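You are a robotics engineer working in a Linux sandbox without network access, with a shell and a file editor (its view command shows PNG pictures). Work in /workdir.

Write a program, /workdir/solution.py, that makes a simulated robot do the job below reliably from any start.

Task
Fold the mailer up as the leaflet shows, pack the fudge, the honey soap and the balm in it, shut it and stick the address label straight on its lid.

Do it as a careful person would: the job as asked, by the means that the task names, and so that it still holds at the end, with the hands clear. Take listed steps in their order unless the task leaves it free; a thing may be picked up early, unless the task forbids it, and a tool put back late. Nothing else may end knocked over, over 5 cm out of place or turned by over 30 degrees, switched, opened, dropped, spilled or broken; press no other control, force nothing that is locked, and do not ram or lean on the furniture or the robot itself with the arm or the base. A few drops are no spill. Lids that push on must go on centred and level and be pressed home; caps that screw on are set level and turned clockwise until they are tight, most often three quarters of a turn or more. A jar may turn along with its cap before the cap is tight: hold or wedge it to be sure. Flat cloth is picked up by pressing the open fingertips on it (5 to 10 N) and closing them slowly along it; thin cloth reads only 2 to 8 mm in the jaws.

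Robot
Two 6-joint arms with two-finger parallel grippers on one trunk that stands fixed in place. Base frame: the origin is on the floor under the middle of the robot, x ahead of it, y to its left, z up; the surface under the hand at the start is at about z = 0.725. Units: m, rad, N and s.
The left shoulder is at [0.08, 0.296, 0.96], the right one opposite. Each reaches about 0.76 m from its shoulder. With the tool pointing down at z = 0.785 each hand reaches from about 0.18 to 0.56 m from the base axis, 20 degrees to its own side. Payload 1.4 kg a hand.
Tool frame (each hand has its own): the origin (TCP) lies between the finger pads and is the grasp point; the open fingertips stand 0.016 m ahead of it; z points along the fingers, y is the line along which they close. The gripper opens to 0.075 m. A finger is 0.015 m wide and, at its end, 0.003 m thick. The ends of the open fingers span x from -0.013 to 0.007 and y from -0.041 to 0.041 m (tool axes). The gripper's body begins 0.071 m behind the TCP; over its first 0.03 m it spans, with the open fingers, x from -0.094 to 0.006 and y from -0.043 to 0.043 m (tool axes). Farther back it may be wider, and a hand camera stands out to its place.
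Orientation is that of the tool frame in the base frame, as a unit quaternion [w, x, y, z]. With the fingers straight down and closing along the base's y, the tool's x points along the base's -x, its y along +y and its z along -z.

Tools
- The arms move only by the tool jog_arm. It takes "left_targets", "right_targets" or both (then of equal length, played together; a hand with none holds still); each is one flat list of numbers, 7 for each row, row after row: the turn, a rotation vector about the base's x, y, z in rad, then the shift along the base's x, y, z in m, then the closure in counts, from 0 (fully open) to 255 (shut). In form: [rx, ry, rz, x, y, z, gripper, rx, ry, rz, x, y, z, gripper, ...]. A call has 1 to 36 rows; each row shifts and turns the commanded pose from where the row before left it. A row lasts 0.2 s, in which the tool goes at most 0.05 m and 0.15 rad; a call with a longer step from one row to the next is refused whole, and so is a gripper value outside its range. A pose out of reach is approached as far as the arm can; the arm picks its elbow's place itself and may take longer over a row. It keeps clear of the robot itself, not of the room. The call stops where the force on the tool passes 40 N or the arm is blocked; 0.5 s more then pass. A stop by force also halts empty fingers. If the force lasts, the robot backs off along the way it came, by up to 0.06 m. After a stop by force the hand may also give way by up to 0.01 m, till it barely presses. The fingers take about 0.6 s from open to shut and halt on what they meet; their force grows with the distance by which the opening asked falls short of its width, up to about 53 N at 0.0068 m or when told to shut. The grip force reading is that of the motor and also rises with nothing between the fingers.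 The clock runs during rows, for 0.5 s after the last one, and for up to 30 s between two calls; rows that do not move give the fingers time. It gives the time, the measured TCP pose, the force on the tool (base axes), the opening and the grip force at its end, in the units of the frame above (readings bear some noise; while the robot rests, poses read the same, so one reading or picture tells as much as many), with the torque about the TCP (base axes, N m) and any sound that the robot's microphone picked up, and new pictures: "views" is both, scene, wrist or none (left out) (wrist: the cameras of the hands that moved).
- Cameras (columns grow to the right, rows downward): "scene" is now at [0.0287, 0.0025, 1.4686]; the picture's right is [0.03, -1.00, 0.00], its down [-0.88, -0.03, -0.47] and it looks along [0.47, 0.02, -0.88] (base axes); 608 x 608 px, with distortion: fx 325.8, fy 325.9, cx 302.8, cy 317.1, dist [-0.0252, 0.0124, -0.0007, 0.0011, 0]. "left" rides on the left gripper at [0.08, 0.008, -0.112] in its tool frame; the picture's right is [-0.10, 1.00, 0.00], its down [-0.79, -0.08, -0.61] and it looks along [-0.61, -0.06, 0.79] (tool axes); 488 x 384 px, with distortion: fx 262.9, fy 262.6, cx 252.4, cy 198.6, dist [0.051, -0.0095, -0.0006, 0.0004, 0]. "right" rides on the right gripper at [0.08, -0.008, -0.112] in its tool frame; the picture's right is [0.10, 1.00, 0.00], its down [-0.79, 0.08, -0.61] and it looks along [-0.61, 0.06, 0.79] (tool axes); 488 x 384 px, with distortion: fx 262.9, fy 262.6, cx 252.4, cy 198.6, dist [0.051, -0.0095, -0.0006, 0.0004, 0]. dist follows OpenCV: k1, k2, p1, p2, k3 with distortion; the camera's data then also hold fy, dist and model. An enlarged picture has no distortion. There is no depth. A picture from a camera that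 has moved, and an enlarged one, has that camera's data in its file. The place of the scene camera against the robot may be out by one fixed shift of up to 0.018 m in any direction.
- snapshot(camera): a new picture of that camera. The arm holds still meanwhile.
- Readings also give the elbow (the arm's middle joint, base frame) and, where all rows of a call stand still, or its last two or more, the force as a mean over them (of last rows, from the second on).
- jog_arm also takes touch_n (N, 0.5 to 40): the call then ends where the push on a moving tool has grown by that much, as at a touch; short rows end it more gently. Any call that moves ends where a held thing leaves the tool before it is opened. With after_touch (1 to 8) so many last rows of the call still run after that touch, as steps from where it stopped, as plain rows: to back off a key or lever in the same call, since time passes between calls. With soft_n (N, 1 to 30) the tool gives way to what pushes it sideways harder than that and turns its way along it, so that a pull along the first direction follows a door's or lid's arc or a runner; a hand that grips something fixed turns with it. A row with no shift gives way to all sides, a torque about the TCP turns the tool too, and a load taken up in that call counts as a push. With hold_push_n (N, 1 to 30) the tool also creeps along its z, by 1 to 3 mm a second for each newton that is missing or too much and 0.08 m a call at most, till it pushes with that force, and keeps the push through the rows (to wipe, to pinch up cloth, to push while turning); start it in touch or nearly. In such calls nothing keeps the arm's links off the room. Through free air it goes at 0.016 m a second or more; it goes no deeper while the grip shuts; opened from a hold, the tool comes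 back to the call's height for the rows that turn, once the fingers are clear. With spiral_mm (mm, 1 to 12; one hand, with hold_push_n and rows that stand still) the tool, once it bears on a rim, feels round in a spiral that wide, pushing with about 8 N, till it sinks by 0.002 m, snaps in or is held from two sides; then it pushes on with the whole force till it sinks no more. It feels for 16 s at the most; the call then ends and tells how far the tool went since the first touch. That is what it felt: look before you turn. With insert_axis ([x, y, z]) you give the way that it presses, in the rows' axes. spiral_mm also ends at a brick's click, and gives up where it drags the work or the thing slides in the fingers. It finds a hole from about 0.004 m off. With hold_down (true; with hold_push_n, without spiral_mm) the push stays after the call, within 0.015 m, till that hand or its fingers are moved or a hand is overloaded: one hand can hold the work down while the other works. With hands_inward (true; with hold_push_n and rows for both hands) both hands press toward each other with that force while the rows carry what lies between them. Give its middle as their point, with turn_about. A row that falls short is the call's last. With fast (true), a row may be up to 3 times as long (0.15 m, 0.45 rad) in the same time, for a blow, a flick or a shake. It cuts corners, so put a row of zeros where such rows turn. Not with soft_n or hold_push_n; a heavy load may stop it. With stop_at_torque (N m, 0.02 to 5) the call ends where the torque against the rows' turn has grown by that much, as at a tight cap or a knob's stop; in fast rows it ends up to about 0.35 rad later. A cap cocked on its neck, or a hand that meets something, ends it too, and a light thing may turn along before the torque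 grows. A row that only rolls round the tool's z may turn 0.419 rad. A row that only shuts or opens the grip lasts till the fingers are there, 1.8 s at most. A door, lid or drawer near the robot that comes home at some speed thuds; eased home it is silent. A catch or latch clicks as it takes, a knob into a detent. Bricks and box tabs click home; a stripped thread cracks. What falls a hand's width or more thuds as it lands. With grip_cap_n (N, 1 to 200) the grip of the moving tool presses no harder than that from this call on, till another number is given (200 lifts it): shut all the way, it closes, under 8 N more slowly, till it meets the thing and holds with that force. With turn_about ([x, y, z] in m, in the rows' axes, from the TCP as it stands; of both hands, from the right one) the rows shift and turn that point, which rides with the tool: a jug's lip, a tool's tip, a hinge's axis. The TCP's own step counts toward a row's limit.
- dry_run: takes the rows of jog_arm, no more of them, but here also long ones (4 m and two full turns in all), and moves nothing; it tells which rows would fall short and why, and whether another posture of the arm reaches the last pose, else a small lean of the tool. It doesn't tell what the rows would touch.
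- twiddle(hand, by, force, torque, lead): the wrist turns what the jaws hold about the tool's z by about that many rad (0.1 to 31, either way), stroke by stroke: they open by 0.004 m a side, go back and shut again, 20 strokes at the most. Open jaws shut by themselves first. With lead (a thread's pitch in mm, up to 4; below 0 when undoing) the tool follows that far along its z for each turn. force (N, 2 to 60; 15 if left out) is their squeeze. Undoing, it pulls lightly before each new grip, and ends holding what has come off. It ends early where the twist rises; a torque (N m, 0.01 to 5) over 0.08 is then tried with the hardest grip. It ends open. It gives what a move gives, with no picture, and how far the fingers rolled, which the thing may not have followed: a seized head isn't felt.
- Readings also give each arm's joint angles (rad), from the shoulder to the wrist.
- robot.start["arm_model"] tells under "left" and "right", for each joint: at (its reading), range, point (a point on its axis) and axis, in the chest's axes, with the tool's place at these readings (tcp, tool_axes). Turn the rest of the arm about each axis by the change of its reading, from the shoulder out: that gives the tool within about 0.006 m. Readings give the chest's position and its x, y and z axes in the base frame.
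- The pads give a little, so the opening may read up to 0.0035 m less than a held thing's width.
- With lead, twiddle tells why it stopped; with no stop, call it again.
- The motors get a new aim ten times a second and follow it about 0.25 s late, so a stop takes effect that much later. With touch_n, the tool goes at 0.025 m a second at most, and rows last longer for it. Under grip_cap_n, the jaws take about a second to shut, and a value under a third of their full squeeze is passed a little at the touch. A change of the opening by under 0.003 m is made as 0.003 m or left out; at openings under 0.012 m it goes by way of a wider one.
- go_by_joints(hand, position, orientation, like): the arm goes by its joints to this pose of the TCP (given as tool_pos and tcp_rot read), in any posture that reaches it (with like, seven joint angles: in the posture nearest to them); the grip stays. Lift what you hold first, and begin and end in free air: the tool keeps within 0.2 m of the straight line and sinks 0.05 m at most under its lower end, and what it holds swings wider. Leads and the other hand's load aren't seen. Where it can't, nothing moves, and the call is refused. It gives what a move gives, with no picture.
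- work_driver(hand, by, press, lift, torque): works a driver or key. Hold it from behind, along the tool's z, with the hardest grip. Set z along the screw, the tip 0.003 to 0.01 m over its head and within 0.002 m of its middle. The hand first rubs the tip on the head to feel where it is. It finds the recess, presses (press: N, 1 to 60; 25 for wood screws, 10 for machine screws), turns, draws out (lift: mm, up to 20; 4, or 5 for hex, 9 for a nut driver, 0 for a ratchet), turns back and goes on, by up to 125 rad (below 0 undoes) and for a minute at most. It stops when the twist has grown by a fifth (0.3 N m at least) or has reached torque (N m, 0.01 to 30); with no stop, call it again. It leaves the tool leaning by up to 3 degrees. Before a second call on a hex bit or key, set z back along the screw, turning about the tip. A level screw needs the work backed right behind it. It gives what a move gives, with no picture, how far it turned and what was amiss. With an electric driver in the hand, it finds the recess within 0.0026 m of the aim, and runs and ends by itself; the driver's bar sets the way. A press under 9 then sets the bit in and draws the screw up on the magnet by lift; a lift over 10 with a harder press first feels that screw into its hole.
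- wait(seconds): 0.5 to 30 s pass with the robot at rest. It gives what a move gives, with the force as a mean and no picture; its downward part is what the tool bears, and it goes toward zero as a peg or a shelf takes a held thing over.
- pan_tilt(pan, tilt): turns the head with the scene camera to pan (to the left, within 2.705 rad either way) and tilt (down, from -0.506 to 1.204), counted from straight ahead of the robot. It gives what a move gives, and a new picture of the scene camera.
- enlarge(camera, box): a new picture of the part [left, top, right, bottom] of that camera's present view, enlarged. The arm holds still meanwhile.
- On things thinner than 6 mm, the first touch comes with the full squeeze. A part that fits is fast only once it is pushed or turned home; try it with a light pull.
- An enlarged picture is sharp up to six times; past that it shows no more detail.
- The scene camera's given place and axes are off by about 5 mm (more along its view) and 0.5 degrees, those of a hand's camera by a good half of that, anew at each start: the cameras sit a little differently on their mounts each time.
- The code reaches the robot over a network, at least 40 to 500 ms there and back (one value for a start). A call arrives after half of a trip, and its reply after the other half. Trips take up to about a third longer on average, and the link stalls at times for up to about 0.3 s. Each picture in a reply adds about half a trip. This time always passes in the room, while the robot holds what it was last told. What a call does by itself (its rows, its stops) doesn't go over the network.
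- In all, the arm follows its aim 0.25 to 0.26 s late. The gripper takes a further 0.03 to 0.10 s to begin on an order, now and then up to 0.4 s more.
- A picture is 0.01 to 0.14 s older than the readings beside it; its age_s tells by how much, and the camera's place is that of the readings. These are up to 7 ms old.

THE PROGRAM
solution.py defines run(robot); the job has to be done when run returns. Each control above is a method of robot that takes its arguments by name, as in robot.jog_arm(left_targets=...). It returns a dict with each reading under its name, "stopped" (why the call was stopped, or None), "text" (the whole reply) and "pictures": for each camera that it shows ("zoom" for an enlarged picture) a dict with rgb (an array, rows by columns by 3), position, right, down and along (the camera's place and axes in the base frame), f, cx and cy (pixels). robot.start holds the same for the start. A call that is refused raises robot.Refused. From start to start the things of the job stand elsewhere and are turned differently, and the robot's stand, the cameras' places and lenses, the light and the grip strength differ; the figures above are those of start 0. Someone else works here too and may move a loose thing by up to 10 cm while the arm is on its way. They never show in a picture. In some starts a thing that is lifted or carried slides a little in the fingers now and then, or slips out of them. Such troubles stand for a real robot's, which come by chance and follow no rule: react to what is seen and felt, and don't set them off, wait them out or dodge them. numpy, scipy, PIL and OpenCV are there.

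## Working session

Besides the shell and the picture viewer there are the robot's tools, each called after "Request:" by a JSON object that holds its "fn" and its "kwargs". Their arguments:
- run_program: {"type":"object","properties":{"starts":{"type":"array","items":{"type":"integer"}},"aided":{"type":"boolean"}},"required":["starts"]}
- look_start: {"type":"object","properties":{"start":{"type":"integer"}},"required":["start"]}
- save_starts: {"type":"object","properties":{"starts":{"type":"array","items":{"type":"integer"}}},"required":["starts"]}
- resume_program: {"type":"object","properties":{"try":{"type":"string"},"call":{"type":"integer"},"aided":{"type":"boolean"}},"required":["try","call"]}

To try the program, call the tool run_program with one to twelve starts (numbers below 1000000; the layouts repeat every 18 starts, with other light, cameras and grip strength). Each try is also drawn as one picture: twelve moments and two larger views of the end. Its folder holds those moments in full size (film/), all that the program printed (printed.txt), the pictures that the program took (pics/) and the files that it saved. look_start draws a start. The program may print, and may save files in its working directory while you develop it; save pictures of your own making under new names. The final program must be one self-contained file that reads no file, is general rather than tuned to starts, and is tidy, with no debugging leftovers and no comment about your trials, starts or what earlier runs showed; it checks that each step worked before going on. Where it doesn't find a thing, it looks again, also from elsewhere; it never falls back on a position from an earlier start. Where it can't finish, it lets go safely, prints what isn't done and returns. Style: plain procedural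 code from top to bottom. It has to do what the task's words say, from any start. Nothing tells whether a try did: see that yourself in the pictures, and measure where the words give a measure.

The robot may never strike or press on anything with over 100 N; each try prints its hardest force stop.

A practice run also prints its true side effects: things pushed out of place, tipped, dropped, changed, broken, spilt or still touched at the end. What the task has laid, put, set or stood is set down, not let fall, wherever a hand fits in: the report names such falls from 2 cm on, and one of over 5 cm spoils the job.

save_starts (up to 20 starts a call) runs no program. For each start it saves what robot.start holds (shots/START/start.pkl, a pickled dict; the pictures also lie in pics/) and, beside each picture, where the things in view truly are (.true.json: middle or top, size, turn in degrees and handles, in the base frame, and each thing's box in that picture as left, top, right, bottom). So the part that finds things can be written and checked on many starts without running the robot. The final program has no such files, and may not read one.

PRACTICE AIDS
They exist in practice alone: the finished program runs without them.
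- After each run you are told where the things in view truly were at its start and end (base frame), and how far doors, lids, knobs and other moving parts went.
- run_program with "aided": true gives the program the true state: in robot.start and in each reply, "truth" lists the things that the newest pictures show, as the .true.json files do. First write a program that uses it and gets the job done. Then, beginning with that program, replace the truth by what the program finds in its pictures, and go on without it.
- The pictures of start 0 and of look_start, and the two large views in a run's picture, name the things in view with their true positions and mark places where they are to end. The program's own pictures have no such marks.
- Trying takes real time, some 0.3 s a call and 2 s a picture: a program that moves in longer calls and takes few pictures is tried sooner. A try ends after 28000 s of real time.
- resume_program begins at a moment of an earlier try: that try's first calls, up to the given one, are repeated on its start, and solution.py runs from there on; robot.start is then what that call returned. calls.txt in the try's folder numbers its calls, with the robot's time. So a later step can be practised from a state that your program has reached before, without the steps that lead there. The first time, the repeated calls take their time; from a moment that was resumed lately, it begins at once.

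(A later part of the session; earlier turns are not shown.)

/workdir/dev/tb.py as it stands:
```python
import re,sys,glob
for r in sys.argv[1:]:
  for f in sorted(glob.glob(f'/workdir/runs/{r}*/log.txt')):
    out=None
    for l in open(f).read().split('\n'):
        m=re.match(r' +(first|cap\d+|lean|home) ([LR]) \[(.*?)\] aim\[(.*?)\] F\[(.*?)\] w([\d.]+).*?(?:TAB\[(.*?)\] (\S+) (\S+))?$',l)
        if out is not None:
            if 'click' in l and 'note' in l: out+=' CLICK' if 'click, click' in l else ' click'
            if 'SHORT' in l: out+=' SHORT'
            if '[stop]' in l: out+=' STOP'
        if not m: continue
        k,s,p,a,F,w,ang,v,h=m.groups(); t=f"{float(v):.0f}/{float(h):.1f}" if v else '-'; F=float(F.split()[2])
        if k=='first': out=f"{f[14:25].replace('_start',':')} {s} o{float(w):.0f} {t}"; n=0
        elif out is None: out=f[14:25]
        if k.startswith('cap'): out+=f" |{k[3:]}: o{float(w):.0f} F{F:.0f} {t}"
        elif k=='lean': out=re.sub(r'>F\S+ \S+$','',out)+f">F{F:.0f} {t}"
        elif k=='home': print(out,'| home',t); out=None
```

Request:
{"fn": "run_program", "kwargs": {"starts": [54,55,61,62,65,66,67,68,69,70,71,72], "aided": true}}

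```text
start 54: the program ran to its end; ended at 1184 s after 707 calls; force stops 0; side effects: none; picture: runs/147_start54/film.png
truly, at the start (base frame, m): mailer middle [0.406, -0.031, 0.726], turned -90.0 degrees; fudge middle [0.55, 0.192, 0.734], turned 158.0 degrees; mailer inside top [0.41, -0.031, 0.728], turned -90.0 degrees; honey soap middle [0.38, 0.367, 0.734], turned -55.0 degrees; balm middle [0.502, 0.295, 0.734], turned 175.0 degrees; address label middle [0.464, -0.336, 0.8], turned -123.0 degrees; mailer front wall middle [0.318, -0.031, 0.726], turned to 0.0 degrees (shut 90.0, open 0.0); mailer right front ear middle [0.319, -0.146, 0.726], turned to -0.0 degrees (shut 90.0, open 0.0); mailer left inner wall middle [0.405, 0.164, 0.726], turned to 0.0 degrees (shut 90.0, open 0.0); mailer left front ear middle [0.319, 0.084, 0.726], turned to -0.0 degrees (shut 90.0, open 0.0); mailer left wall top middle [0.405, 0.129, 0.726], turned to 0.0 degrees (shut 90.0, open 0.0); mailer right outer wall middle [0.406, -0.156, 0.726], turned to -0.0 degrees (shut 90.0, open 0.0); mailer left outer wall middle [0.406, 0.094, 0.726], turned to -0.0 degrees (shut 90.0, open 0.0); mailer right wall top middle [0.406, -0.19, 0.726], turned to 0.0 degrees (shut 90.0, open 0.0); mailer right inner wall middle [0.406, -0.225, 0.726], turned to 0.0 degrees (shut 90.0, open 0.0); mailer back wall middle [0.494, -0.03, 0.726], turned to -0.0 degrees (shut 90.0, open 0.0)
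truly, at the end (base frame, m): mailer middle [0.394, 0.045, 0.726], turned -91.0 degrees; balm middle [0.403, 0.094, 0.737], turned 88.0 degrees; address label middle [0.396, 0.027, 0.789], turned -90.0 degrees; label feeder middle [0.498, -0.359, 0.762], turned -124.0 degrees; mailer left wall top middle [0.395, 0.135, 0.79], turned to 87.5 degrees (shut 90.0, open 0.0); mailer left front ear middle [0.363, 0.135, 0.757], turned to 89.5 degrees (shut 90.0, open 0.0); mailer left outer wall middle [0.395, 0.138, 0.758], turned to 89.6 degrees (shut 90.0, open 0.0); mailer left inner wall middle [0.395, 0.131, 0.759], turned to 91.9 degrees (shut 90.0, open 0.0); mailer left lid wing middle [0.396, 0.125, 0.764], turned to 94.7 degrees (shut 90.0, open 0.0)
truly, parts that move: mailer front wall turns from 90 (shut) to 0 (open) degrees: 0 at the start, 0 to 136.4 on the way, 89.4 at the end; mailer right front ear turns from 90 (shut) to 0 (open) degrees: -0 at the start, -3.5 to 149.6 on the way, 89.5 at the end; mailer left inner wall turns from 90 (shut) to 0 (open) degrees: 0 at the start, 0 to 114.7 on the way, 91.9 at the end; mailer left front ear turns from 90 (shut) to 0 (open) degrees: -0 at the start, -3.5 to 149.8 on the way, 89.5 at the end; mailer left wall top turns from 90 (shut) to 0 (open) degrees: 0 at the start, 0 to 97.2 on the way, 87.5 at the end; mailer right outer wall turns from 90 (shut) to 0 (open) degrees: -0 at the start, -0 to 90.4 on the way, 89.6 at the end; mailer left outer wall turns from 90 (shut) to 0 (open) degrees: -0 at the start, -0 to 90.5 on the way, 89.6 at the end; mailer right wall top turns from 90 (shut) to 0 (open) degrees: 0 at the start, 0 to 99.2 on the way, 91.1 at the end
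ALL DONE

start 55: the program ran to its end; ended at 1326 s after 704 calls; force stops 0; side effects: none; picture: runs/147_start55/film.png
truly, at the start (base frame, m): mailer middle [0.337, -0.008, 0.726], turned -115.0 degrees; fudge middle [0.491, 0.413, 0.734], turned 173.0 degrees; mailer inside top [0.341, -0.009, 0.728], turned -115.0 degrees; honey soap middle [0.326, 0.395, 0.734], turned 41.0 degrees; balm middle [0.422, 0.311, 0.734], turned -79.0 degrees; address label middle [0.413, -0.265, 0.8], turned -107.0 degrees; mailer left front ear middle [0.308, 0.133, 0.727], turned to 0.0 degrees (shut 90.0, open 0.0); mailer front wall middle [0.258, 0.03, 0.726], turned to 0.0 degrees (shut 90.0, open 0.0); mailer left inner wall middle [0.42, 0.168, 0.727], turned to 0.0 degrees (shut 90.0, open 0.0); mailer right front ear middle [0.21, -0.075, 0.727], turned to -0.0 degrees (shut 90.0, open 0.0); mailer left wall top middle [0.405, 0.137, 0.727], turned to 0.0 degrees (shut 90.0, open 0.0); mailer right outer wall middle [0.284, -0.121, 0.727], turned to 0.0 degrees (shut 90.0, open 0.0); mailer left outer wall middle [0.391, 0.105, 0.727], turned to 0.0 degrees (shut 90.0, open 0.0); mailer right wall top middle [0.269, -0.152, 0.727], turned to 0.0 degrees (shut 90.0, open 0.0); mailer back wall middle [0.417, -0.045, 0.726], turned to 0.0 degrees (shut 90.0, open 0.0); mailer right inner wall middle [0.255, -0.183, 0.727], turned to 0.0 degrees (shut 90.0, open 0.0)
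truly, at the end (base frame, m): mailer middle [0.386, 0.044, 0.726], turned -92.0 degrees; balm middle [0.393, 0.091, 0.737], turned -125.0 degrees; address label middle [0.387, 0.025, 0.791], turned -92.0 degrees; label feeder middle [0.452, -0.277, 0.762], turned -107.0 degrees; mailer left wall top middle [0.389, 0.134, 0.79], turned to 84.2 degrees (shut 90.0, open 0.0); mailer left front ear middle [0.357, 0.135, 0.757], turned to 89.5 degrees (shut 90.0, open 0.0); mailer left outer wall middle [0.389, 0.138, 0.758], turned to 89.6 degrees (shut 90.0, open 0.0); mailer left inner wall middle [0.389, 0.131, 0.759], turned to 95.1 degrees (shut 90.0, open 0.0); mailer left lid wing middle [0.389, 0.125, 0.765], turned to 92.1 degrees (shut 90.0, open 0.0)
truly, parts that move: mailer left front ear turns from 90 (shut) to 0 (open) degrees: 0 at the start, -11 to 152.1 on the way, 89.5 at the end; mailer front wall turns from 90 (shut) to 0 (open) degrees: 0 at the start, 0 to 140.2 on the way, 89.4 at the end; mailer left inner wall turns from 90 (shut) to 0 (open) degrees: 0 at the start, 0 to 121.8 on the way, 95.1 at the end; mailer right front ear turns from 90 (shut) to 0 (open) degrees: -0 at the start, -11 to 148.9 on the way, 89.5 at the end; mailer left wall top turns from 90 (shut) to 0 (open) degrees: 0 at the start, 0 to 93 on the way, 84.2 at the end; mailer right outer wall turns from 90 (shut) to 0 (open) degrees: 0 at the start, -0.1 to 90.4 on the way, 89.6 at the end; mailer left outer wall turns from 90 (shut) to 0 (open) degrees: 0 at the start, -0.1 to 90.5 on the way, 89.6 at the end; mailer right wall top turns from 90 (shut) to 0 (open) degrees: 0 at the start, 0 to 99.2 on the way, 91.1 at the end
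ALL DONE

start 61: the program ran to its end; ended at 1197 s after 617 calls; force stops 0; side effects: none; picture: runs/147_start61/film.png
truly, at the start (base frame, m): mailer middle [0.317, -0.015, 0.726], turned -88.0 degrees; fudge middle [0.572, 0.225, 0.734], turned -130.0 degrees; mailer inside top [0.321, -0.015, 0.728], turned -88.0 degrees; honey soap middle [0.409, 0.222, 0.734], turned 0.0 degrees; balm middle [0.288, 0.313, 0.734], turned -154.0 degrees; address label middle [0.557, -0.433, 0.8], turned -54.0 degrees; mailer left inner wall middle [0.311, 0.179, 0.726], turned to 0.0 degrees (shut 90.0, open 0.0); mailer left wall top middle [0.312, 0.145, 0.726], turned to 0.0 degrees (shut 90.0, open 0.0); mailer left outer wall middle [0.313, 0.11, 0.726], turned to -0.0 degrees (shut 90.0, open 0.0); mailer left front ear middle [0.227, 0.098, 0.726], turned to -0.0 degrees (shut 90.0, open 0.0); mailer front wall middle [0.23, -0.017, 0.726], turned to 0.0 degrees (shut 90.0, open 0.0); mailer right front ear middle [0.234, -0.132, 0.726], turned to -0.0 degrees (shut 90.0, open 0.0); mailer left back ear middle [0.4, 0.103, 0.726], turned to 0.0 degrees (shut 90.0, open 0.0); mailer right outer wall middle [0.321, -0.14, 0.726], turned to -0.0 degrees (shut 90.0, open 0.0); mailer right wall top middle [0.322, -0.174, 0.726], turned to 0.0 degrees (shut 90.0, open 0.0); mailer back wall middle [0.405, -0.012, 0.726], turned to -0.0 degrees (shut 90.0, open 0.0)
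truly, at the end (base frame, m): mailer middle [0.414, -0.011, 0.726], turned -87.0 degrees; balm middle [0.418, 0.042, 0.737], turned 62.0 degrees; address label middle [0.557, -0.433, 0.8], turned -54.0 degrees; label feeder middle [0.59, -0.409, 0.762], turned -54.0 degrees; mailer right wall top middle [0.419, -0.101, 0.789], turned to 91.2 degrees (shut 90.0, open 0.0)
truly, parts that move: mailer left inner wall turns from 90 (shut) to 0 (open) degrees: 0 at the start, 0 to 113.3 on the way, 90.1 at the end; mailer left wall top turns from 90 (shut) to 0 (open) degrees: 0 at the start, 0 to 97.4 on the way, 89.2 at the end; mailer left outer wall turns from 90 (shut) to 0 (open) degrees: -0 at the start, -0 to 90.4 on the way, 89.6 at the end; mailer left front ear turns from 90 (shut) to 0 (open) degrees: -0 at the start, -4.8 to 148.9 on the way, 89.5 at the end; mailer front wall turns from 90 (shut) to 0 (open) degrees: 0 at the start, 0 to 137.2 on the way, 89.3 at the end; mailer right front ear turns from 90 (shut) to 0 (open) degrees: -0 at the start, -4.8 to 148.7 on the way, 89.5 at the end; mailer left back ear turns from 90 (shut) to 0 (open) degrees: 0 at the start, -41.6 to 149.9 on the way, 89.5 at the end; mailer right outer wall turns from 90 (shut) to 0 (open) degrees: -0 at the start, -0.1 to 90.4 on the way, 89.6 at the end
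FAILED stick the label on the label is out of reach
FAILED stick the label on the label is out of reach
FAILED stick the label on the label is out of reach
FAILED stick the label on the label is out of reach
GAVE UP label stick the label on

start 62: the program ran to its end; ended at 1368 s after 719 calls; force stops 0; side effects: none; picture: runs/147_start62/film.png
truly, at the start (base frame, m): mailer middle [0.393, 0.075, 0.726], turned -116.0 degrees; fudge middle [0.512, 0.471, 0.734], turned -160.0 degrees; mailer inside top [0.396, 0.074, 0.728], turned -116.0 degrees; honey soap middle [0.35, 0.381, 0.734], turned -101.0 degrees; balm middle [0.55, 0.348, 0.734], turned 62.0 degrees; address label middle [0.494, -0.265, 0.8], turned -121.0 degrees; mailer right front ear middle [0.265, 0.009, 0.726], turned to -0.0 degrees (shut 90.0, open 0.0); mailer right outer wall middle [0.338, -0.037, 0.726], turned to -0.0 degrees (shut 90.0, open 0.0); mailer right wall top middle [0.323, -0.069, 0.726], turned to 0.0 degrees (shut 90.0, open 0.0); mailer right inner wall middle [0.308, -0.1, 0.726], turned to 0.0 degrees (shut 90.0, open 0.0); mailer right back ear middle [0.421, -0.066, 0.726], turned to 0.0 degrees (shut 90.0, open 0.0); mailer front wall middle [0.314, 0.113, 0.726], turned to 0.0 degrees (shut 90.0, open 0.0); mailer left front ear middle [0.365, 0.216, 0.726], turned to -0.0 degrees (shut 90.0, open 0.0); mailer left inner wall middle [0.477, 0.25, 0.726], turned to 0.0 degrees (shut 90.0, open 0.0); mailer left wall top middle [0.462, 0.219, 0.726], turned to 0.0 degrees (shut 90.0, open 0.0); mailer left outer wall middle [0.447, 0.188, 0.726], turned to -0.0 degrees (shut 90.0, open 0.0)
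truly, at the end (base frame, m): mailer middle [0.394, -0.027, 0.726], turned -96.0 degrees; balm middle [0.403, 0.02, 0.737], turned -32.0 degrees; address label middle [0.39, -0.045, 0.789], turned -97.0 degrees; label feeder middle [0.529, -0.286, 0.762], turned -121.0 degrees; mailer right wall top middle [0.385, -0.117, 0.789], turned to 91.7 degrees (shut 90.0, open 0.0); mailer right front ear middle [0.353, -0.113, 0.757], turned to 89.5 degrees (shut 90.0, open 0.0); mailer right outer wall middle [0.384, -0.12, 0.758], turned to 89.6 degrees (shut 90.0, open 0.0); mailer right inner wall middle [0.385, -0.113, 0.758], turned to 87.6 degrees (shut 90.0, open 0.0); mailer right lid wing middle [0.387, -0.107, 0.764], turned to 94.0 degrees (shut 90.0, open 0.0)
truly, parts that move: mailer right front ear turns from 90 (shut) to 0 (open) degrees: -0 at the start, -25.8 to 149.1 on the way, 89.5 at the end; mailer right outer wall turns from 90 (shut) to 0 (open) degrees: -0 at the start, -0.1 to 90.4 on the way, 89.6 at the end; mailer right wall top turns from 90 (shut) to 0 (open) degrees: 0 at the start, 0 to 99.1 on the way, 91.7 at the end; mailer right inner wall turns from 90 (shut) to 0 (open) degrees: 0 at the start, 0 to 109.3 on the way, 87.6 at the end; mailer right back ear turns from 90 (shut) to 0 (open) degrees: 0 at the start, -26.3 to 148.9 on the way, 89.5 at the end; mailer front wall turns from 90 (shut) to 0 (open) degrees: 0 at the start, 0 to 145.8 on the way, 89.3 at the end; mailer left front ear turns from 90 (shut) to 0 (open) degrees: -0 at the start, -25.8 to 149.8 on the way, 89.5 at the end; mailer left inner wall turns from 90 (shut) to 0 (open) degrees: 0 at the start, -0.1 to 111.2 on the way, 92.7 at the end
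ALL DONE

start 65: the program ran to its end; ended at 1288 s after 689 calls; force stops 2, the hardest at 50 N; side effects: none; picture: runs/147_start65/film.png
truly, at the start (base frame, m): mailer middle [0.336, -0.063, 0.726], turned -81.0 degrees; fudge middle [0.367, 0.269, 0.734], turned 179.0 degrees; mailer inside top [0.34, -0.063, 0.728], turned -81.0 degrees; honey soap middle [0.537, 0.207, 0.734], turned -98.0 degrees; balm middle [0.405, 0.376, 0.734], turned -27.0 degrees; address label middle [0.537, -0.329, 0.8], turned -75.0 degrees; mailer right outer wall middle [0.356, -0.187, 0.726], turned to -0.0 degrees (shut 90.0, open 0.0); mailer right back ear middle [0.44, -0.163, 0.726], turned to 0.0 degrees (shut 90.0, open 0.0); mailer right wall top middle [0.361, -0.221, 0.726], turned to 0.0 degrees (shut 90.0, open 0.0); mailer left inner wall middle [0.306, 0.128, 0.726], turned to 0.0 degrees (shut 90.0, open 0.0); mailer back wall middle [0.423, -0.05, 0.726], turned to -0.0 degrees (shut 90.0, open 0.0); mailer right front ear middle [0.269, -0.19, 0.726], turned to -0.0 degrees (shut 90.0, open 0.0); mailer right inner wall middle [0.366, -0.255, 0.726], turned to 0.0 degrees (shut 90.0, open 0.0); mailer left wall top middle [0.311, 0.095, 0.726], turned to 0.0 degrees (shut 90.0, open 0.0); mailer front wall middle [0.25, -0.077, 0.726], turned to 0.0 degrees (shut 90.0, open 0.0); mailer right lid wing middle [0.525, -0.14, 0.726], turned to 0.0 degrees (shut 90.0, open 0.0)
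truly, at the end (base frame, m): mailer middle [0.376, 0.036, 0.726], turned -93.0 degrees; balm middle [0.387, 0.084, 0.737], turned -119.0 degrees; address label middle [0.374, 0.017, 0.789], turned -93.0 degrees; label feeder middle [0.577, -0.319, 0.762], turned -75.0 degrees; mailer left wall top middle [0.381, 0.127, 0.79], turned to 88.6 degrees (shut 90.0, open 0.0); mailer left front ear middle [0.349, 0.128, 0.757], turned to 89.5 degrees (shut 90.0, open 0.0); mailer left outer wall middle [0.381, 0.13, 0.758], turned to 89.6 degrees (shut 90.0, open 0.0); mailer left inner wall middle [0.381, 0.123, 0.759], turned to 90.7 degrees (shut 90.0, open 0.0); mailer left lid wing middle [0.381, 0.116, 0.764], turned to 94.5 degrees (shut 90.0, open 0.0)
truly, parts that move: mailer right outer wall turns from 90 (shut) to 0 (open) degrees: -0 at the start, -0 to 90.4 on the way, 89.6 at the end; mailer right back ear turns from 90 (shut) to 0 (open) degrees: 0 at the start, -27.1 to 153.1 on the way, 89.5 at the end; mailer right wall top turns from 90 (shut) to 0 (open) degrees: 0 at the start, 0 to 99.2 on the way, 91.4 at the end; mailer left inner wall turns from 90 (shut) to 0 (open) degrees: 0 at the start, 0 to 113.1 on the way, 90.7 at the end; mailer back wall turns from 90 (shut) to 0 (open) degrees: -0 at the start, -0.1 to 152.5 on the way, 91.1 at the end; mailer right front ear turns from 90 (shut) to 0 (open) degrees: -0 at the start, -5.6 to 152.7 on the way, 89.5 at the end; mailer right inner wall turns from 90 (shut) to 0 (open) degrees: 0 at the start, 0 to 111 on the way, 88 at the end; mailer left wall top turns from 90 (shut) to 0 (open) degrees: 0 at the start, 0 to 98.3 on the way, 88.6 at the end
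FAILED raise the back wall stopped in row 8 (right hand): the force on the tool passed its limit at 50 N (the readings are from
FAILED raise the back wall stopped in row 8 (right hand): the force on the tool passed its limit at 44 N (the readings are from
ALL DONE

start 66: the program ran to its end; ended at 1243 s after 698 calls; force stops 0; side effects: none; picture: runs/147_start66/film.png
truly, at the start (base frame, m): mailer middle [0.326, -0.001, 0.726], turned -81.0 degrees; fudge middle [0.499, 0.432, 0.734], turned 77.0 degrees; mailer inside top [0.33, 0.0, 0.728], turned -81.0 degrees; honey soap middle [0.437, 0.315, 0.734], turned 29.0 degrees; balm middle [0.325, 0.306, 0.734], turned -103.0 degrees; address label middle [0.389, -0.358, 0.8], turned -53.0 degrees; mailer front wall middle [0.24, -0.014, 0.726], turned to -0.0 degrees (shut 90.0, open 0.0); mailer right front ear middle [0.258, -0.128, 0.726], turned to -0.0 degrees (shut 90.0, open 0.0); mailer right outer wall middle [0.345, -0.124, 0.726], turned to -0.0 degrees (shut 90.0, open 0.0); mailer right wall top middle [0.351, -0.159, 0.726], turned to 0.0 degrees (shut 90.0, open 0.0); mailer right inner wall middle [0.356, -0.193, 0.726], turned to 0.0 degrees (shut 90.0, open 0.0); mailer back wall middle [0.413, 0.013, 0.726], turned to -0.0 degrees (shut 90.0, open 0.0); mailer right back ear middle [0.43, -0.101, 0.726], turned to 0.0 degrees (shut 90.0, open 0.0); mailer left front ear middle [0.223, 0.1, 0.726], turned to -0.0 degrees (shut 90.0, open 0.0); mailer left outer wall middle [0.307, 0.123, 0.726], turned to -0.0 degrees (shut 90.0, open 0.0); mailer left wall top middle [0.302, 0.157, 0.726], turned to 0.0 degrees (shut 90.0, open 0.0)
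truly, at the end (base frame, m): mailer middle [0.419, -0.004, 0.726], turned -89.0 degrees; balm middle [0.423, 0.045, 0.737], turned 137.0 degrees; address label middle [0.415, -0.022, 0.789], turned -88.0 degrees; label feeder middle [0.421, -0.334, 0.762], turned -53.0 degrees; mailer left wall top middle [0.418, 0.087, 0.79], turned to 84.4 degrees (shut 90.0, open 0.0)
truly, parts that move: mailer front wall turns from 90 (shut) to 0 (open) degrees: -0 at the start, -0 to 138.8 on the way, 89.2 at the end; mailer right front ear turns from 90 (shut) to 0 (open) degrees: -0 at the start, -8.1 to 148.7 on the way, 89.5 at the end; mailer right outer wall turns from 90 (shut) to 0 (open) degrees: -0 at the start, -0.1 to 90.4 on the way, 89.6 at the end; mailer right wall top turns from 90 (shut) to 0 (open) degrees: 0 at the start, 0 to 99.2 on the way, 90.9 at the end; mailer right inner wall turns from 90 (shut) to 0 (open) degrees: 0 at the start, 0 to 114.6 on the way, 88.4 at the end; mailer back wall turns from 90 (shut) to 0 (open) degrees: -0 at the start, -0.1 to 152.8 on the way, 91.2 at the end; mailer right back ear turns from 90 (shut) to 0 (open) degrees: 0 at the start, -28 to 147.7 on the way, 89.5 at the end; mailer left front ear turns from 90 (shut) to 0 (open) degrees: -0 at the start, -8.1 to 150 on the way, 89.5 at the end
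ALL DONE

start 67: the program ran to its end; ended at 1262 s after 685 calls; force stops 0; side effects: none; picture: runs/147_start67/film.png
truly, at the start (base frame, m): mailer middle [0.36, -0.066, 0.726], turned -65.0 degrees; fudge middle [0.376, 0.374, 0.734], turned -60.0 degrees; mailer inside top [0.364, -0.064, 0.728], turned -65.0 degrees; honey soap middle [0.568, 0.225, 0.734], turned 23.0 degrees; balm middle [0.228, 0.334, 0.734], turned 83.0 degrees; address label middle [0.426, -0.395, 0.8], turned -76.0 degrees; mailer front wall middle [0.281, -0.103, 0.726], turned to 0.0 degrees (shut 90.0, open 0.0); mailer right front ear middle [0.33, -0.207, 0.726], turned to -0.0 degrees (shut 90.0, open 0.0); mailer right outer wall middle [0.413, -0.179, 0.726], turned to -0.0 degrees (shut 90.0, open 0.0); mailer left front ear middle [0.233, 0.002, 0.726], turned to -0.0 degrees (shut 90.0, open 0.0); mailer back wall middle [0.44, -0.029, 0.726], turned to -0.0 degrees (shut 90.0, open 0.0); mailer left outer wall middle [0.308, 0.048, 0.726], turned to -0.0 degrees (shut 90.0, open 0.0); mailer left inner wall middle [0.279, 0.11, 0.726], turned to 0.0 degrees (shut 90.0, open 0.0); mailer right wall top middle [0.427, -0.211, 0.726], turned to 0.0 degrees (shut 90.0, open 0.0); mailer left back ear middle [0.391, 0.075, 0.726], turned to 0.0 degrees (shut 90.0, open 0.0); mailer left wall top middle [0.293, 0.079, 0.726], turned to 0.0 degrees (shut 90.0, open 0.0)
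truly, at the end (base frame, m): mailer middle [0.381, 0.045, 0.726], turned -94.0 degrees; balm middle [0.393, 0.095, 0.737], turned 78.0 degrees; address label middle [0.379, 0.024, 0.789], turned -95.0 degrees; label feeder middle [0.465, -0.386, 0.762], turned -76.0 degrees; mailer left wall top middle [0.388, 0.135, 0.79], turned to 88.1 degrees (shut 90.0, open 0.0); mailer left front ear middle [0.356, 0.137, 0.757], turned to 89.5 degrees (shut 90.0, open 0.0); mailer left outer wall middle [0.388, 0.138, 0.758], turned to 89.6 degrees (shut 90.0, open 0.0); mailer left inner wall middle [0.388, 0.131, 0.759], turned to 91.3 degrees (shut 90.0, open 0.0); mailer left lid wing middle [0.388, 0.124, 0.764], turned to 95.6 degrees (shut 90.0, open 0.0)
truly, parts that move: mailer front wall turns from 90 (shut) to 0 (open) degrees: 0 at the start, 0 to 137.5 on the way, 89.3 at the end; mailer right front ear turns from 90 (shut) to 0 (open) degrees: -0 at the start, -5.4 to 151.4 on the way, 89.5 at the end; mailer right outer wall turns from 90 (shut) to 0 (open) degrees: -0 at the start, -0 to 90.4 on the way, 89.6 at the end; mailer left front ear turns from 90 (shut) to 0 (open) degrees: -0 at the start, -5.4 to 149.5 on the way, 89.5 at the end; mailer back wall turns from 90 (shut) to 0 (open) degrees: -0 at the start, -0.1 to 152.6 on the way, 91.1 at the end; mailer left outer wall turns from 90 (shut) to 0 (open) degrees: -0 at the start, -0 to 90.4 on the way, 89.6 at the end; mailer left inner wall turns from 90 (shut) to 0 (open) degrees: 0 at the start, -0.1 to 113.7 on the way, 91.3 at the end; mailer right wall top turns from 90 (shut) to 0 (open) degrees: 0 at the start, 0 to 99.4 on the way, 91.4 at the end
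ALL DONE

start 68: the program ran to its end; ended at 1242 s after 711 calls; force stops 0; side effects: none; picture: runs/147_start68/film.png
truly, at the start (base frame, m): mailer middle [0.449, -0.126, 0.726], turned -76.0 degrees; fudge middle [0.533, 0.338, 0.734], turned -161.0 degrees; mailer inside top [0.453, -0.125, 0.728], turned -76.0 degrees; honey soap middle [0.599, 0.113, 0.734], turned -142.0 degrees; balm middle [0.445, 0.208, 0.734], turned 59.0 degrees; address label middle [0.586, -0.429, 0.8], turned -75.0 degrees; mailer front wall middle [0.364, -0.147, 0.726], turned to 0.0 degrees (shut 90.0, open 0.0); mailer right front ear middle [0.393, -0.258, 0.726], turned to -0.0 degrees (shut 90.0, open 0.0); mailer left front ear middle [0.337, -0.035, 0.726], turned to -0.0 degrees (shut 90.0, open 0.0); mailer right outer wall middle [0.48, -0.247, 0.726], turned to -0.0 degrees (shut 90.0, open 0.0); mailer left outer wall middle [0.419, -0.004, 0.726], turned to -0.0 degrees (shut 90.0, open 0.0); mailer right wall top middle [0.488, -0.281, 0.726], turned to 0.0 degrees (shut 90.0, open 0.0); mailer left wall top middle [0.41, 0.029, 0.726], turned to 0.0 degrees (shut 90.0, open 0.0); mailer right inner wall middle [0.496, -0.314, 0.726], turned to 0.0 degrees (shut 90.0, open 0.0); mailer back wall middle [0.535, -0.104, 0.726], turned to -0.0 degrees (shut 90.0, open 0.0); mailer left inner wall middle [0.402, 0.063, 0.726], turned to 0.0 degrees (shut 90.0, open 0.0)
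truly, at the end (base frame, m): mailer middle [0.392, -0.024, 0.726], turned -97.0 degrees; balm middle [0.405, 0.026, 0.737], turned -37.0 degrees; address label middle [0.389, -0.041, 0.789], turned -96.0 degrees; label feeder middle [0.625, -0.418, 0.762], turned -75.0 degrees; mailer right wall top middle [0.382, -0.114, 0.789], turned to 91.1 degrees (shut 90.0, open 0.0); mailer right outer wall middle [0.381, -0.117, 0.758], turned to 89.6 degrees (shut 90.0, open 0.0); mailer right front ear middle [0.35, -0.11, 0.757], turned to 89.5 degrees (shut 90.0, open 0.0)
truly, parts that move: mailer front wall turns from 90 (shut) to 0 (open) degrees: 0 at the start, 0 to 137.6 on the way, 89.3 at the end; mailer right front ear turns from 90 (shut) to 0 (open) degrees: -0 at the start, -5.6 to 148.4 on the way, 89.5 at the end; mailer left front ear turns from 90 (shut) to 0 (open) degrees: -0 at the start, -5.6 to 147.7 on the way, 89.5 at the end; mailer right outer wall turns from 90 (shut) to 0 (open) degrees: -0 at the start, -0 to 90.4 on the way, 89.6 at the end; mailer left outer wall turns from 90 (shut) to 0 (open) degrees: -0 at the start, -0.1 to 90.5 on the way, 89.6 at the end; mailer right wall top turns from 90 (shut) to 0 (open) degrees: 0 at the start, 0 to 99.4 on the way, 91.1 at the end; mailer left wall top turns from 90 (shut) to 0 (open) degrees: 0 at the start, 0 to 98.4 on the way, 87.2 at the end; mailer right inner wall turns from 90 (shut) to 0 (open) degrees: 0 at the start, 0 to 108.2 on the way, 88.3 at the end
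ALL DONE

start 69: the program ran to its end; ended at 1623 s after 855 calls; force stops 0; side effects: none; picture: runs/147_start69/film.png
truly, at the start (base frame, m): mailer middle [0.299, 0.044, 0.726], turned -106.0 degrees; fudge middle [0.525, 0.278, 0.734], turned -86.0 degrees; mailer inside top [0.303, 0.043, 0.728], turned -106.0 degrees; honey soap middle [0.402, 0.307, 0.734], turned -36.0 degrees; balm middle [0.206, 0.425, 0.734], turned 22.0 degrees; address label middle [0.301, -0.318, 0.8], turned -57.0 degrees; mailer right outer wall middle [0.264, -0.076, 0.726], turned to -0.0 degrees (shut 90.0, open 0.0); mailer front wall middle [0.215, 0.068, 0.726], turned to 0.0 degrees (shut 90.0, open 0.0); mailer right front ear middle [0.184, -0.042, 0.726], turned to -0.0 degrees (shut 90.0, open 0.0); mailer right wall top middle [0.254, -0.11, 0.726], turned to 0.0 degrees (shut 90.0, open 0.0); mailer back wall middle [0.384, 0.02, 0.726], turned to -0.0 degrees (shut 90.0, open 0.0); mailer right back ear middle [0.35, -0.09, 0.726], turned to 0.0 degrees (shut 90.0, open 0.0); mailer right inner wall middle [0.245, -0.142, 0.726], turned to 0.0 degrees (shut 90.0, open 0.0); mailer left outer wall middle [0.334, 0.164, 0.726], turned to -0.0 degrees (shut 90.0, open 0.0); mailer left front ear middle [0.248, 0.179, 0.726], turned to -0.0 degrees (shut 90.0, open 0.0); mailer lid middle [0.466, -0.004, 0.726], turned to -0.0 degrees (shut 90.0, open 0.0)
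truly, at the end (base frame, m): mailer middle [0.432, -0.01, 0.726], turned -87.0 degrees; balm middle [0.436, 0.04, 0.737], turned -124.0 degrees; address label middle [0.424, -0.027, 0.789], turned -86.0 degrees; label feeder middle [0.335, -0.296, 0.762], turned -57.0 degrees
truly, parts that move: mailer right outer wall turns from 90 (shut) to 0 (open) degrees: -0 at the start, -0.1 to 90.4 on the way, 89.6 at the end; mailer front wall turns from 90 (shut) to 0 (open) degrees: 0 at the start, 0 to 140.1 on the way, 89.4 at the end; mailer right front ear turns from 90 (shut) to 0 (open) degrees: -0 at the start, -10.7 to 148.1 on the way, 89.5 at the end; mailer right wall top turns from 90 (shut) to 0 (open) degrees: 0 at the start, -0.3 to 99.3 on the way, 90.7 at the end; mailer back wall turns from 90 (shut) to 0 (open) degrees: -0 at the start, -0.1 to 152.2 on the way, 91 at the end; mailer right back ear turns from 90 (shut) to 0 (open) degrees: 0 at the start, -26.4 to 150.1 on the way, 89.5 at the end; mailer right inner wall turns from 90 (shut) to 0 (open) degrees: 0 at the start, 0 to 110.5 on the way, 88.6 at the end; mailer left outer wall turns from 90 (shut) to 0 (open) degrees: -0 at the start, -0 to 90.5 on the way, 89.6 at the end
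ALL DONE

start 70: the program ran to its end; ended at 1192 s after 698 calls; force stops 0; side effects: none; picture: runs/147_start70/film.png
truly, at the start (base frame, m): mailer middle [0.351, -0.007, 0.726], turned -115.0 degrees; fudge middle [0.506, 0.278, 0.734], turned 34.0 degrees; mailer inside top [0.355, -0.008, 0.728], turned -115.0 degrees; honey soap middle [0.253, 0.307, 0.734], turned 83.0 degrees; balm middle [0.331, 0.482, 0.734], turned 98.0 degrees; address label middle [0.371, -0.367, 0.8], turned -74.0 degrees; mailer right front ear middle [0.224, -0.074, 0.726], turned to -0.0 degrees (shut 90.0, open 0.0); mailer right outer wall middle [0.298, -0.12, 0.726], turned to -0.0 degrees (shut 90.0, open 0.0); mailer front wall middle [0.272, 0.031, 0.726], turned to 0.0 degrees (shut 90.0, open 0.0); mailer right wall top middle [0.283, -0.151, 0.726], turned to 0.0 degrees (shut 90.0, open 0.0); mailer right inner wall middle [0.268, -0.182, 0.726], turned to 0.0 degrees (shut 90.0, open 0.0); mailer right back ear middle [0.38, -0.148, 0.726], turned to 0.0 degrees (shut 90.0, open 0.0); mailer back wall middle [0.431, -0.044, 0.726], turned to -0.0 degrees (shut 90.0, open 0.0); mailer left front ear middle [0.322, 0.134, 0.726], turned to -0.0 degrees (shut 90.0, open 0.0); mailer left inner wall middle [0.434, 0.169, 0.726], turned to 0.0 degrees (shut 90.0, open 0.0); mailer left wall top middle [0.419, 0.138, 0.726], turned to 0.0 degrees (shut 90.0, open 0.0)
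truly, at the end (base frame, m): mailer middle [0.388, -0.065, 0.726], turned -81.0 degrees; balm middle [0.385, -0.016, 0.737], turned 19.0 degrees; address label middle [0.39, -0.087, 0.789], turned -77.0 degrees; label feeder middle [0.41, -0.356, 0.762], turned -74.0 degrees; mailer right wall top middle [0.402, -0.154, 0.79], turned to 88.5 degrees (shut 90.0, open 0.0); mailer right front ear middle [0.37, -0.158, 0.757], turned to 89.5 degrees (shut 90.0, open 0.0); mailer right outer wall middle [0.402, -0.157, 0.758], turned to 89.6 degrees (shut 90.0, open 0.0); mailer right inner wall middle [0.401, -0.15, 0.759], turned to 90.9 degrees (shut 90.0, open 0.0); mailer right lid wing middle [0.401, -0.144, 0.764], turned to 94.2 degrees (shut 90.0, open 0.0)
truly, parts that move: mailer right front ear turns from 90 (shut) to 0 (open) degrees: -0 at the start, -4.6 to 150.1 on the way, 89.5 at the end; mailer right outer wall turns from 90 (shut) to 0 (open) degrees: -0 at the start, -0 to 90.4 on the way, 89.6 at the end; mailer front wall turns from 90 (shut) to 0 (open) degrees: 0 at the start, 0 to 137.1 on the way, 89.3 at the end; mailer right wall top turns from 90 (shut) to 0 (open) degrees: 0 at the start, 0 to 99.4 on the way, 88.5 at the end; mailer right inner wall turns from 90 (shut) to 0 (open) degrees: 0 at the start, -0.1 to 107.1 on the way, 90.9 at the end; mailer right back ear turns from 90 (shut) to 0 (open) degrees: 0 at the start, -26.6 to 149 on the way, 89.5 at the end; mailer back wall turns from 90 (shut) to 0 (open) degrees: -0 at the start, -0.1 to 152.2 on the way, 91.1 at the end; mailer left front ear turns from 90 (shut) to 0 (open) degrees: -0 at the start, -4.6 to 149 on the way, 89.5 at the end
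ALL DONE

start 71: the program ran to its end; ended at 886 s after 500 calls; force stops 0; side effects: none; picture: runs/147_start71/film.png
truly, at the start (base frame, m): mailer middle [0.371, 0.065, 0.726], turned -106.0 degrees; fudge middle [0.63, 0.26, 0.734], turned 62.0 degrees; mailer inside top [0.375, 0.064, 0.728], turned -106.0 degrees; honey soap middle [0.499, 0.432, 0.734], turned 93.0 degrees; balm middle [0.287, 0.353, 0.734], turned 31.0 degrees; address label middle [0.368, -0.361, 0.8], turned -88.0 degrees; mailer right front ear middle [0.256, -0.021, 0.726], turned to -0.0 degrees (shut 90.0, open 0.0); mailer right outer wall middle [0.337, -0.055, 0.726], turned to -0.0 degrees (shut 90.0, open 0.0); mailer right wall top middle [0.327, -0.088, 0.726], turned to 0.0 degrees (shut 90.0, open 0.0); mailer right inner wall middle [0.317, -0.121, 0.726], turned to 0.0 degrees (shut 90.0, open 0.0); mailer front wall middle [0.287, 0.09, 0.726], turned to 0.0 degrees (shut 90.0, open 0.0); mailer left front ear middle [0.32, 0.2, 0.726], turned to -0.0 degrees (shut 90.0, open 0.0); mailer right back ear middle [0.423, -0.069, 0.726], turned to 0.0 degrees (shut 90.0, open 0.0); mailer left inner wall middle [0.425, 0.252, 0.726], turned to 0.0 degrees (shut 90.0, open 0.0); mailer left wall top middle [0.416, 0.219, 0.726], turned to 0.0 degrees (shut 90.0, open 0.0); mailer left outer wall middle [0.406, 0.185, 0.726], turned to -0.0 degrees (shut 90.0, open 0.0)
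truly, at the end (base frame, m): mailer middle [0.407, 0.006, 0.726], turned -86.0 degrees; fudge middle [0.415, -0.04, 0.737], turned 4.0 degrees; mailer inside top [0.411, 0.006, 0.728], turned -86.0 degrees; honey soap middle [0.413, 0.009, 0.737], turned 9.0 degrees; balm middle [0.287, 0.353, 0.734], turned 31.0 degrees; address label middle [0.368, -0.361, 0.8], turned -88.0 degrees; label feeder middle [0.408, -0.36, 0.762], turned -88.0 degrees; mailer left lid wing middle [0.472, 0.113, 0.844], turned to 29.6 degrees (shut 90.0, open 0.0)
truly, parts that move: mailer right front ear turns from 90 (shut) to 0 (open) degrees: -0 at the start, -14.3 to 150.6 on the way, 89.5 at the end; mailer right outer wall turns from 90 (shut) to 0 (open) degrees: -0 at the start, -0 to 90.4 on the way, 89.6 at the end; mailer right wall top turns from 90 (shut) to 0 (open) degrees: 0 at the start, 0 to 99.4 on the way, 93.1 at the end; mailer right inner wall turns from 90 (shut) to 0 (open) degrees: 0 at the start, -0.1 to 114.4 on the way, 86.2 at the end; mailer front wall turns from 90 (shut) to 0 (open) degrees: 0 at the start, 0 to 141.8 on the way, 89.5 at the end; mailer left front ear turns from 90 (shut) to 0 (open) degrees: -0 at the start, -14.3 to 146.3 on the way, 89.5 at the end; mailer right back ear turns from 90 (shut) to 0 (open) degrees: 0 at the start, -27.7 to 149.8 on the way, 89.5 at the end; mailer left inner wall turns from 90 (shut) to 0 (open) degrees: 0 at the start, -0.1 to 109.1 on the way, 86.8 at the end
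FAILED pack the honey soap the soap is not seen in its place
FAILED pack the honey soap the soap is not seen in its place
FAILED pack the honey soap the soap is not seen in its place
FAILED pack the honey soap the soap is not seen in its place
GAVE UP soap pack the honey soap

start 72: the program ran to its end; ended at 1180 s after 717 calls; force stops 0; side effects: none; picture: runs/147_start72/film.png
truly, at the start (base frame, m): mailer middle [0.406, -0.03, 0.726], turned -90.0 degrees; fudge middle [0.55, 0.192, 0.734], turned 158.0 degrees; mailer inside top [0.41, -0.03, 0.728], turned -90.0 degrees; honey soap middle [0.38, 0.367, 0.734], turned -55.0 degrees; balm middle [0.502, 0.295, 0.734], turned 175.0 degrees; address label middle [0.464, -0.336, 0.8], turned -123.0 degrees; mailer right front ear middle [0.319, -0.146, 0.726], turned to -0.0 degrees (shut 90.0, open 0.0); mailer front wall middle [0.318, -0.031, 0.726], turned to 0.0 degrees (shut 90.0, open 0.0); mailer right outer wall middle [0.406, -0.155, 0.726], turned to -0.0 degrees (shut 90.0, open 0.0); mailer right wall top middle [0.406, -0.19, 0.726], turned to 0.0 degrees (shut 90.0, open 0.0); mailer right inner wall middle [0.406, -0.225, 0.726], turned to 0.0 degrees (shut 90.0, open 0.0); mailer right back ear middle [0.493, -0.145, 0.726], turned to 0.0 degrees (shut 90.0, open 0.0); mailer left front ear middle [0.319, 0.084, 0.726], turned to -0.0 degrees (shut 90.0, open 0.0); mailer back wall middle [0.494, -0.03, 0.726], turned to -0.0 degrees (shut 90.0, open 0.0); mailer left outer wall middle [0.405, 0.095, 0.726], turned to -0.0 degrees (shut 90.0, open 0.0); mailer left wall top middle [0.405, 0.129, 0.726], turned to 0.0 degrees (shut 90.0, open 0.0)
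truly, at the end (base frame, m): mailer middle [0.4, 0.044, 0.726], turned -90.0 degrees; balm middle [0.41, 0.093, 0.737], turned 86.0 degrees; address label middle [0.402, 0.026, 0.789], turned -90.0 degrees; label feeder middle [0.498, -0.358, 0.762], turned -124.0 degrees; mailer left wall top middle [0.4, 0.134, 0.79], turned to 87.5 degrees (shut 90.0, open 0.0); mailer left front ear middle [0.368, 0.134, 0.757], turned to 89.5 degrees (shut 90.0, open 0.0); mailer left outer wall middle [0.4, 0.137, 0.758], turned to 89.6 degrees (shut 90.0, open 0.0); mailer left inner wall middle [0.4, 0.13, 0.759], turned to 91.9 degrees (shut 90.0, open 0.0); mailer left lid wing middle [0.401, 0.124, 0.764], turned to 95.2 degrees (shut 90.0, open 0.0)
truly, parts that move: mailer right front ear turns from 90 (shut) to 0 (open) degrees: -0 at the start, -10.2 to 148.2 on the way, 89.5 at the end; mailer front wall turns from 90 (shut) to 0 (open) degrees: 0 at the start, 0 to 139.9 on the way, 89.3 at the end; mailer right outer wall turns from 90 (shut) to 0 (open) degrees: -0 at the start, -0 to 90.4 on the way, 89.6 at the end; mailer right wall top turns from 90 (shut) to 0 (open) degrees: 0 at the start, 0 to 99.4 on the way, 91.1 at the end; mailer right inner wall turns from 90 (shut) to 0 (open) degrees: 0 at the start, 0 to 105.7 on the way, 88.2 at the end; mailer right back ear turns from 90 (shut) to 0 (open) degrees: 0 at the start, -26.3 to 152.3 on the way, 89.5 at the end; mailer left front ear turns from 90 (shut) to 0 (open) degrees: -0 at the start, -10.2 to 151 on the way, 89.5 at the end; mailer back wall turns from 90 (shut) to 0 (open) degrees: -0 at the start, -0.1 to 152.1 on the way, 91.1 at the end
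FAILED pack the honey soap stopped in row 4 (left hand): the held thing left the tool; the commanded pose is now the measured o
ALL DONE
```

```bash
cd /workdir; python dev/tb.py 147 | sed -E 's/ o[0-9]+ F[-0-9]+ / /g' | cut -c1-230; echo; awk '/MARK fudge/,0' runs/147_start71/log.txt | cut -c1-220 | head -30; echo; awk '/MARK lwing/,0' runs/147_start61/log.txt | grep -v -E "^   [0-9.]+ R" | cut -c1-260 | head -30
```

```text
147:54 L o17 79/3.1 |50: 87/3.3>F26 87/3.3 |25: 87/3.2>F28 87/2.9 |17: 87/2.5 CLICK>F29 87/1.6 |0: 87/1.6>F24 87/-0.0 | home 87/-0.0
147:54 R o11 87/2.8 |50: 87/3.0>F21 87/3.0 |25: 87/2.9>F24 87/2.6 CLICK>F28 87/1.7 |0: 86/1.7>F24 87/-0.0 | home 87/-0.0
147:55 L o13 85/4.2 |50: 87/4.0>F23 87/3.9 |25: 87/3.9>F26 87/3.8 |17: 87/3.7>F31 87/3.1 |12: 87/2.7>F28 87/2.4 |8: 87/2.2>F29 87/1.9 |5: 87/1.8 |50: 87/2.0>F22 87/2.1 |25: 87/2.1>F25 87/1.8 CLICK>F28 87/1.6 |0: 86/1.9>F23 87/0.1 
147:55 R o14 84/3.0 |50: 87/3.2>F21 87/3.2 |25: 87/3.2>F25 87/2.8 CLICK |17: 87/1.6>F26 87/0.9 |0: 86/1.0>F26 87/-0.0 | home 87/-0.0
147:61 L o15 83/3.0 |50: 87/3.2>F24 87/3.1 |25: 87/2.9>F26 87/2.6 |17: 87/2.0 CLICK>F28 87/1.6 |0: 86/1.7>F28 87/-0.0 | home 87/-0.0
147:61 R o11 87/1.4 |0: 86/1.5>F24 87/-0.0 | home 87/-0.0
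147:62 L o12 87/2.8 |50: 87/2.9>F21 87/2.9 |25: 87/2.8>F29 87/2.3 CLICK |17: 87/1.6>F29 87/0.7 |0: 86/0.9>F24 87/-0.0 | home 87/-0.0
147:62 R o11 87/2.7 |50: 87/2.5>F22 87/2.5 |25: 87/2.4>F27 87/1.9 CLICK |17: 87/1.5>F26 87/1.1 |0: 86/1.2>F25 87/-0.1 | home 87/-0.1
147:65 L o12 87/2.8 |50: 87/3.1>F20 87/3.1 |25: 87/3.1>F23 87/2.1 CLICK>F28 87/1.6 |0: 86/1.6>F24 87/-0.1 | home 87/-0.1
147:65 R o11 87/2.7 |50: 87/2.9>F19 87/2.9 |25: 87/2.9>F26 87/2.0 CLICK |17: 87/1.6>F27 87/0.8 |0: 86/1.0>F24 87/-0.1 | home 87/-0.1
147:66 L o17 79/3.1 |50: 87/3.3>F20 87/3.3 |25: 87/3.3>F27 87/3.3 |17: 87/2.9>F29 87/2.2 CLICK |12: 87/1.4>F28 87/1.1 |0: 86/1.2>F23 87/-0.0 | home 87/-0.0
147:66 R o17 78/3.2 |50: 87/3.2>F20 87/3.3 |25: 87/3.3>F27 87/3.2 |17: 87/2.9 |12: 87/1.9 CLICK>F26 87/1.6 |0: 87/1.6>F26 87/-0.0 | home 87/-0.0
147:67 L o14 85/3.0 |50: 87/3.2>F21 87/3.2 |25: 87/3.1>F26 87/2.9 |17: 87/2.3>F24 87/2.0 CLICK>F28 87/1.7 |0: 86/1.7>F25 87/-0.0 | home 87/-0.0
147:67 R o16 77/3.2 |50: 87/3.0>F20 87/3.1 |25: 87/3.1>F26 87/3.0 |17: 87/2.7 CLICK>F28 87/1.6 |0: 86/1.6>F24 87/-0.0 | home 87/-0.0
147:68 L o17 78/3.1 |50: 87/3.1>F20 87/3.1 |25: 87/3.0>F26 87/2.3 |17: 87/2.0 CLICK>F27 87/1.6 |0: 86/1.7>F30 87/-0.0 | home 87/-0.1
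147:68 R o17 76/3.2 |50: 87/2.5>F20 87/2.5 |25: 87/2.5>F26 87/2.1 |17: 87/1.7 CLICK>F27 87/1.5 |0: 86/1.6>F23 87/0.0 | home 87/0.0
147:69 L o17 79/3.1 |50: 87/3.1>F20 87/3.1 |25: 87/3.1>F27 87/2.8 |17: 87/2.4 CLICK>F30 87/1.5 |0: 86/1.6>F24 87/0.1 | home 87/0.1
147:69 R o17 78/3.2 |50: 87/2.8>F19 87/2.8 |25: 87/2.8>F25 87/2.6 |17: 87/2.4 CLICK>F26 87/1.1 |0: 87/1.2>F26 87/-0.0 | home 87/-0.0
147:70 L o18 78/3.2 |50: 87/3.2>F20 87/3.2 |25: 87/3.2>F26 87/2.7 |17: 87/1.8 CLICK>F29 87/1.6 |0: 87/1.6>F26 87/0.0 | home 87/0.0
147:70 R o17 78/3.1 |50: 87/2.3>F18 87/2.4 |25: 87/2.3>F26 87/1.9 CLICK |17: 87/1.7>F28 87/1.0 |0: 86/1.1>F25 87/-0.0 | home 87/-0.0
147:71 L o12 87/2.7 |50: 87/2.5>F22 87/2.6 |25: 87/2.5>F26 87/2.4 |17: 87/2.2 CLICK>F26 87/1.3 |0: 86/1.4>F26 87/-0.0 | home 87/-0.0
147:71 R o16 79/3.1 |50: 87/3.2>F19 87/3.3 |25: 87/3.2>F29 87/3.0 |17: 87/2.0 CLICK>F28 87/1.4 |0: 87/1.4>F27 87/-0.0 | home 87/-0.0
147:72 L o14 84/3.0 |50: 87/3.2>F21 87/3.2 |25: 87/3.2>F28 87/3.1 |17: 87/2.8 |12: 87/2.6 CLICK>F28 87/1.5 |0: 87/1.5>F24 87/-0.0 | home 87/-0.0
147:72 R o18 76/3.2 |50: 87/2.3>F19 87/2.3 |25: 87/2.2>F26 87/2.0 |17: 87/1.9 CLICK>F27 87/1.6 |0: 86/1.7>F25 87/-0.0 | home 87/-0.0

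cpu 4.3 MARK fudge call 457 t 833.9
   found soap [499.5 422.5] 93 0.51
   hover soap 0.75 [ 8.6 -2.1 -0.5] 1 pitch 30 comfort 15
   detour left (-70, 70, 60) (0, 1) 28 22
   in hand soap 0.6 [-0.9  0.   0.4]
     tip [  5.   15.7 104.6]   G held fudge [  4.8 -46.4  12.5] 0 t0 honey soap [  3.2  16.8 107.5] 0 t0 balm [-95.5 354.5   9.5] 27 t0
   down L [ 7.1 14.8 11.6] aim[ 8.4 15.2  9.8] F[0.3 0.2 1.1] w44.9 T 471  box[407, 6, 726],-86,0 B=89 F=90 Lbe=90 Lfe=90 Li=87 Lo=90 Lt=92 Rfe=90 Ri=86 Ro=90
   detour left (0, 0, 60) (0, 1) 25 22
   look 0.0017 False
   inside soap 0.22 [5.3 3.5] 5
Could not pack the honey soap: the soap is not seen in its place.
T 482  box[407, 6, 726],-86,0 Lw=30
   look 0.0016 False
  SEEN stock [417.4  -3.7] 5.3 lw=32 l=-27
T 484  box[407, 6, 726],-86,0 Lw=30
   look 0.0018 False
   inside soap 0.22 [5.5 3.6] 5
Could not pack the honey soap: the soap is not seen in its place.
T 487  box[407, 6, 726],-86,0 Lw=30
   look 0.0018 False
  SEEN stock [417.4  -3.7] 5.3 lw=32 l=-27
T 489  box[407, 6, 726],-86,0 Lw=30
   look 0.0018 False
   inside soap 0.22 [6.5 3.7] 5
Could not pack the honey soap: the soap is not seen in its place.
T 492  box[407, 6, 726],-86,0 Lw=30
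   look 0.0018 False
  SEEN stock [417.4  -3.7] 5.3 lw=32 l=-27
T 494  box[407, 6, 726],-86,0 Lw=30
   look 0.0017 False

cpu 1.9 MARK lwing call 537 t 1034.2
  place [383.5 -30.3  12. ] 3.0 staying inf 76 []
   look 0.0001 False
  SEEN  [381.5 -29.2] 11.5 lw=100 l=-12 rw=92
T 546  box[375, -25, 726],-80,0 Rfe=90 Ri=88 Rw=88 Ro=90 Rt=91
   detour left (0, 0, 60) (0, 1) 13 12
   rim L [-11.5  93.6  64.1] aim[-11.3 102.   52.7] F[-1.6  4.4 12.1] w0.0 T 552  box[375, -25, 726],-80,0 B=90 F=90 Lbe=90 Lfe=90 Li=90 Lw=96 Lo=90 Lt=89 L=-12 T=84
   behind R [ 64.1  -9.2 140. ] aim[ 64.1  -8.  138.8] F[-2.8 -2.   0.2] w75.0 T 554  box[375, -25, 726],-80,0 F=90 Lbe=90 Lfe=90 Li=90 Lw=96 Lo=90 Lt=89 L=-12 Rw=88 T=84
   held R [-55.6  -7.6  61.1] aim[-61.   -7.   59.2] F[-0.7 -1.1  2.9] w40.6 T 574  box[377, -27, 726],-84,0 F=89 Lw=94 Lt=89 L=91 Rfe=90 Ri=88 Rw=89 Ro=90 Rt=91 T=88
   look 0.0 False
  SEEN  [382.8 -31.7] 7.1 lw=100 l=95 rw=92
T 579  box[377, -27, 726],-84,0 Rfe=90 Ri=88 Rw=89 Ro=90 Rt=91
cpu 17.4 MARK shut call 579 t 1134.6
  place [425.5 -12.3   5. ] 0.1 staying inf 72 []
  drag {'left': (0, 70, -75, 30), 'right': (0, 70, -75, 30)} True 0.0 0.0
   look 0.0 False
  SEEN  [419.4 -14.6] 4.1 lw=100 l=94 rw=92
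T 593  box[414, -11, 726],-87,0 Rt=91
   found label [ 572.4 -432.9] 37 0.87
Could not stick the label on: the label is out of reach.
T 596  box[414, -11, 726],-87,0 Rt=91
   look 0.0 False
  SEEN stock [419.4 -14.6] 4.1 lw=100 l=94 rw=92
T 598  box[414, -11, 726],-87,0 Rt=91
   on lid 0.0 [0. 0.] 0.0
  place [425.5 -12.3   5. ] 0.1 staying inf 72 []
   found label [ 572.4 -432.6] 37 0.88
Could not stick the label on: the label is out of reach.
T 602  box[414, -11, 726],-87,0 Rt=91
   look 0.0 False
```

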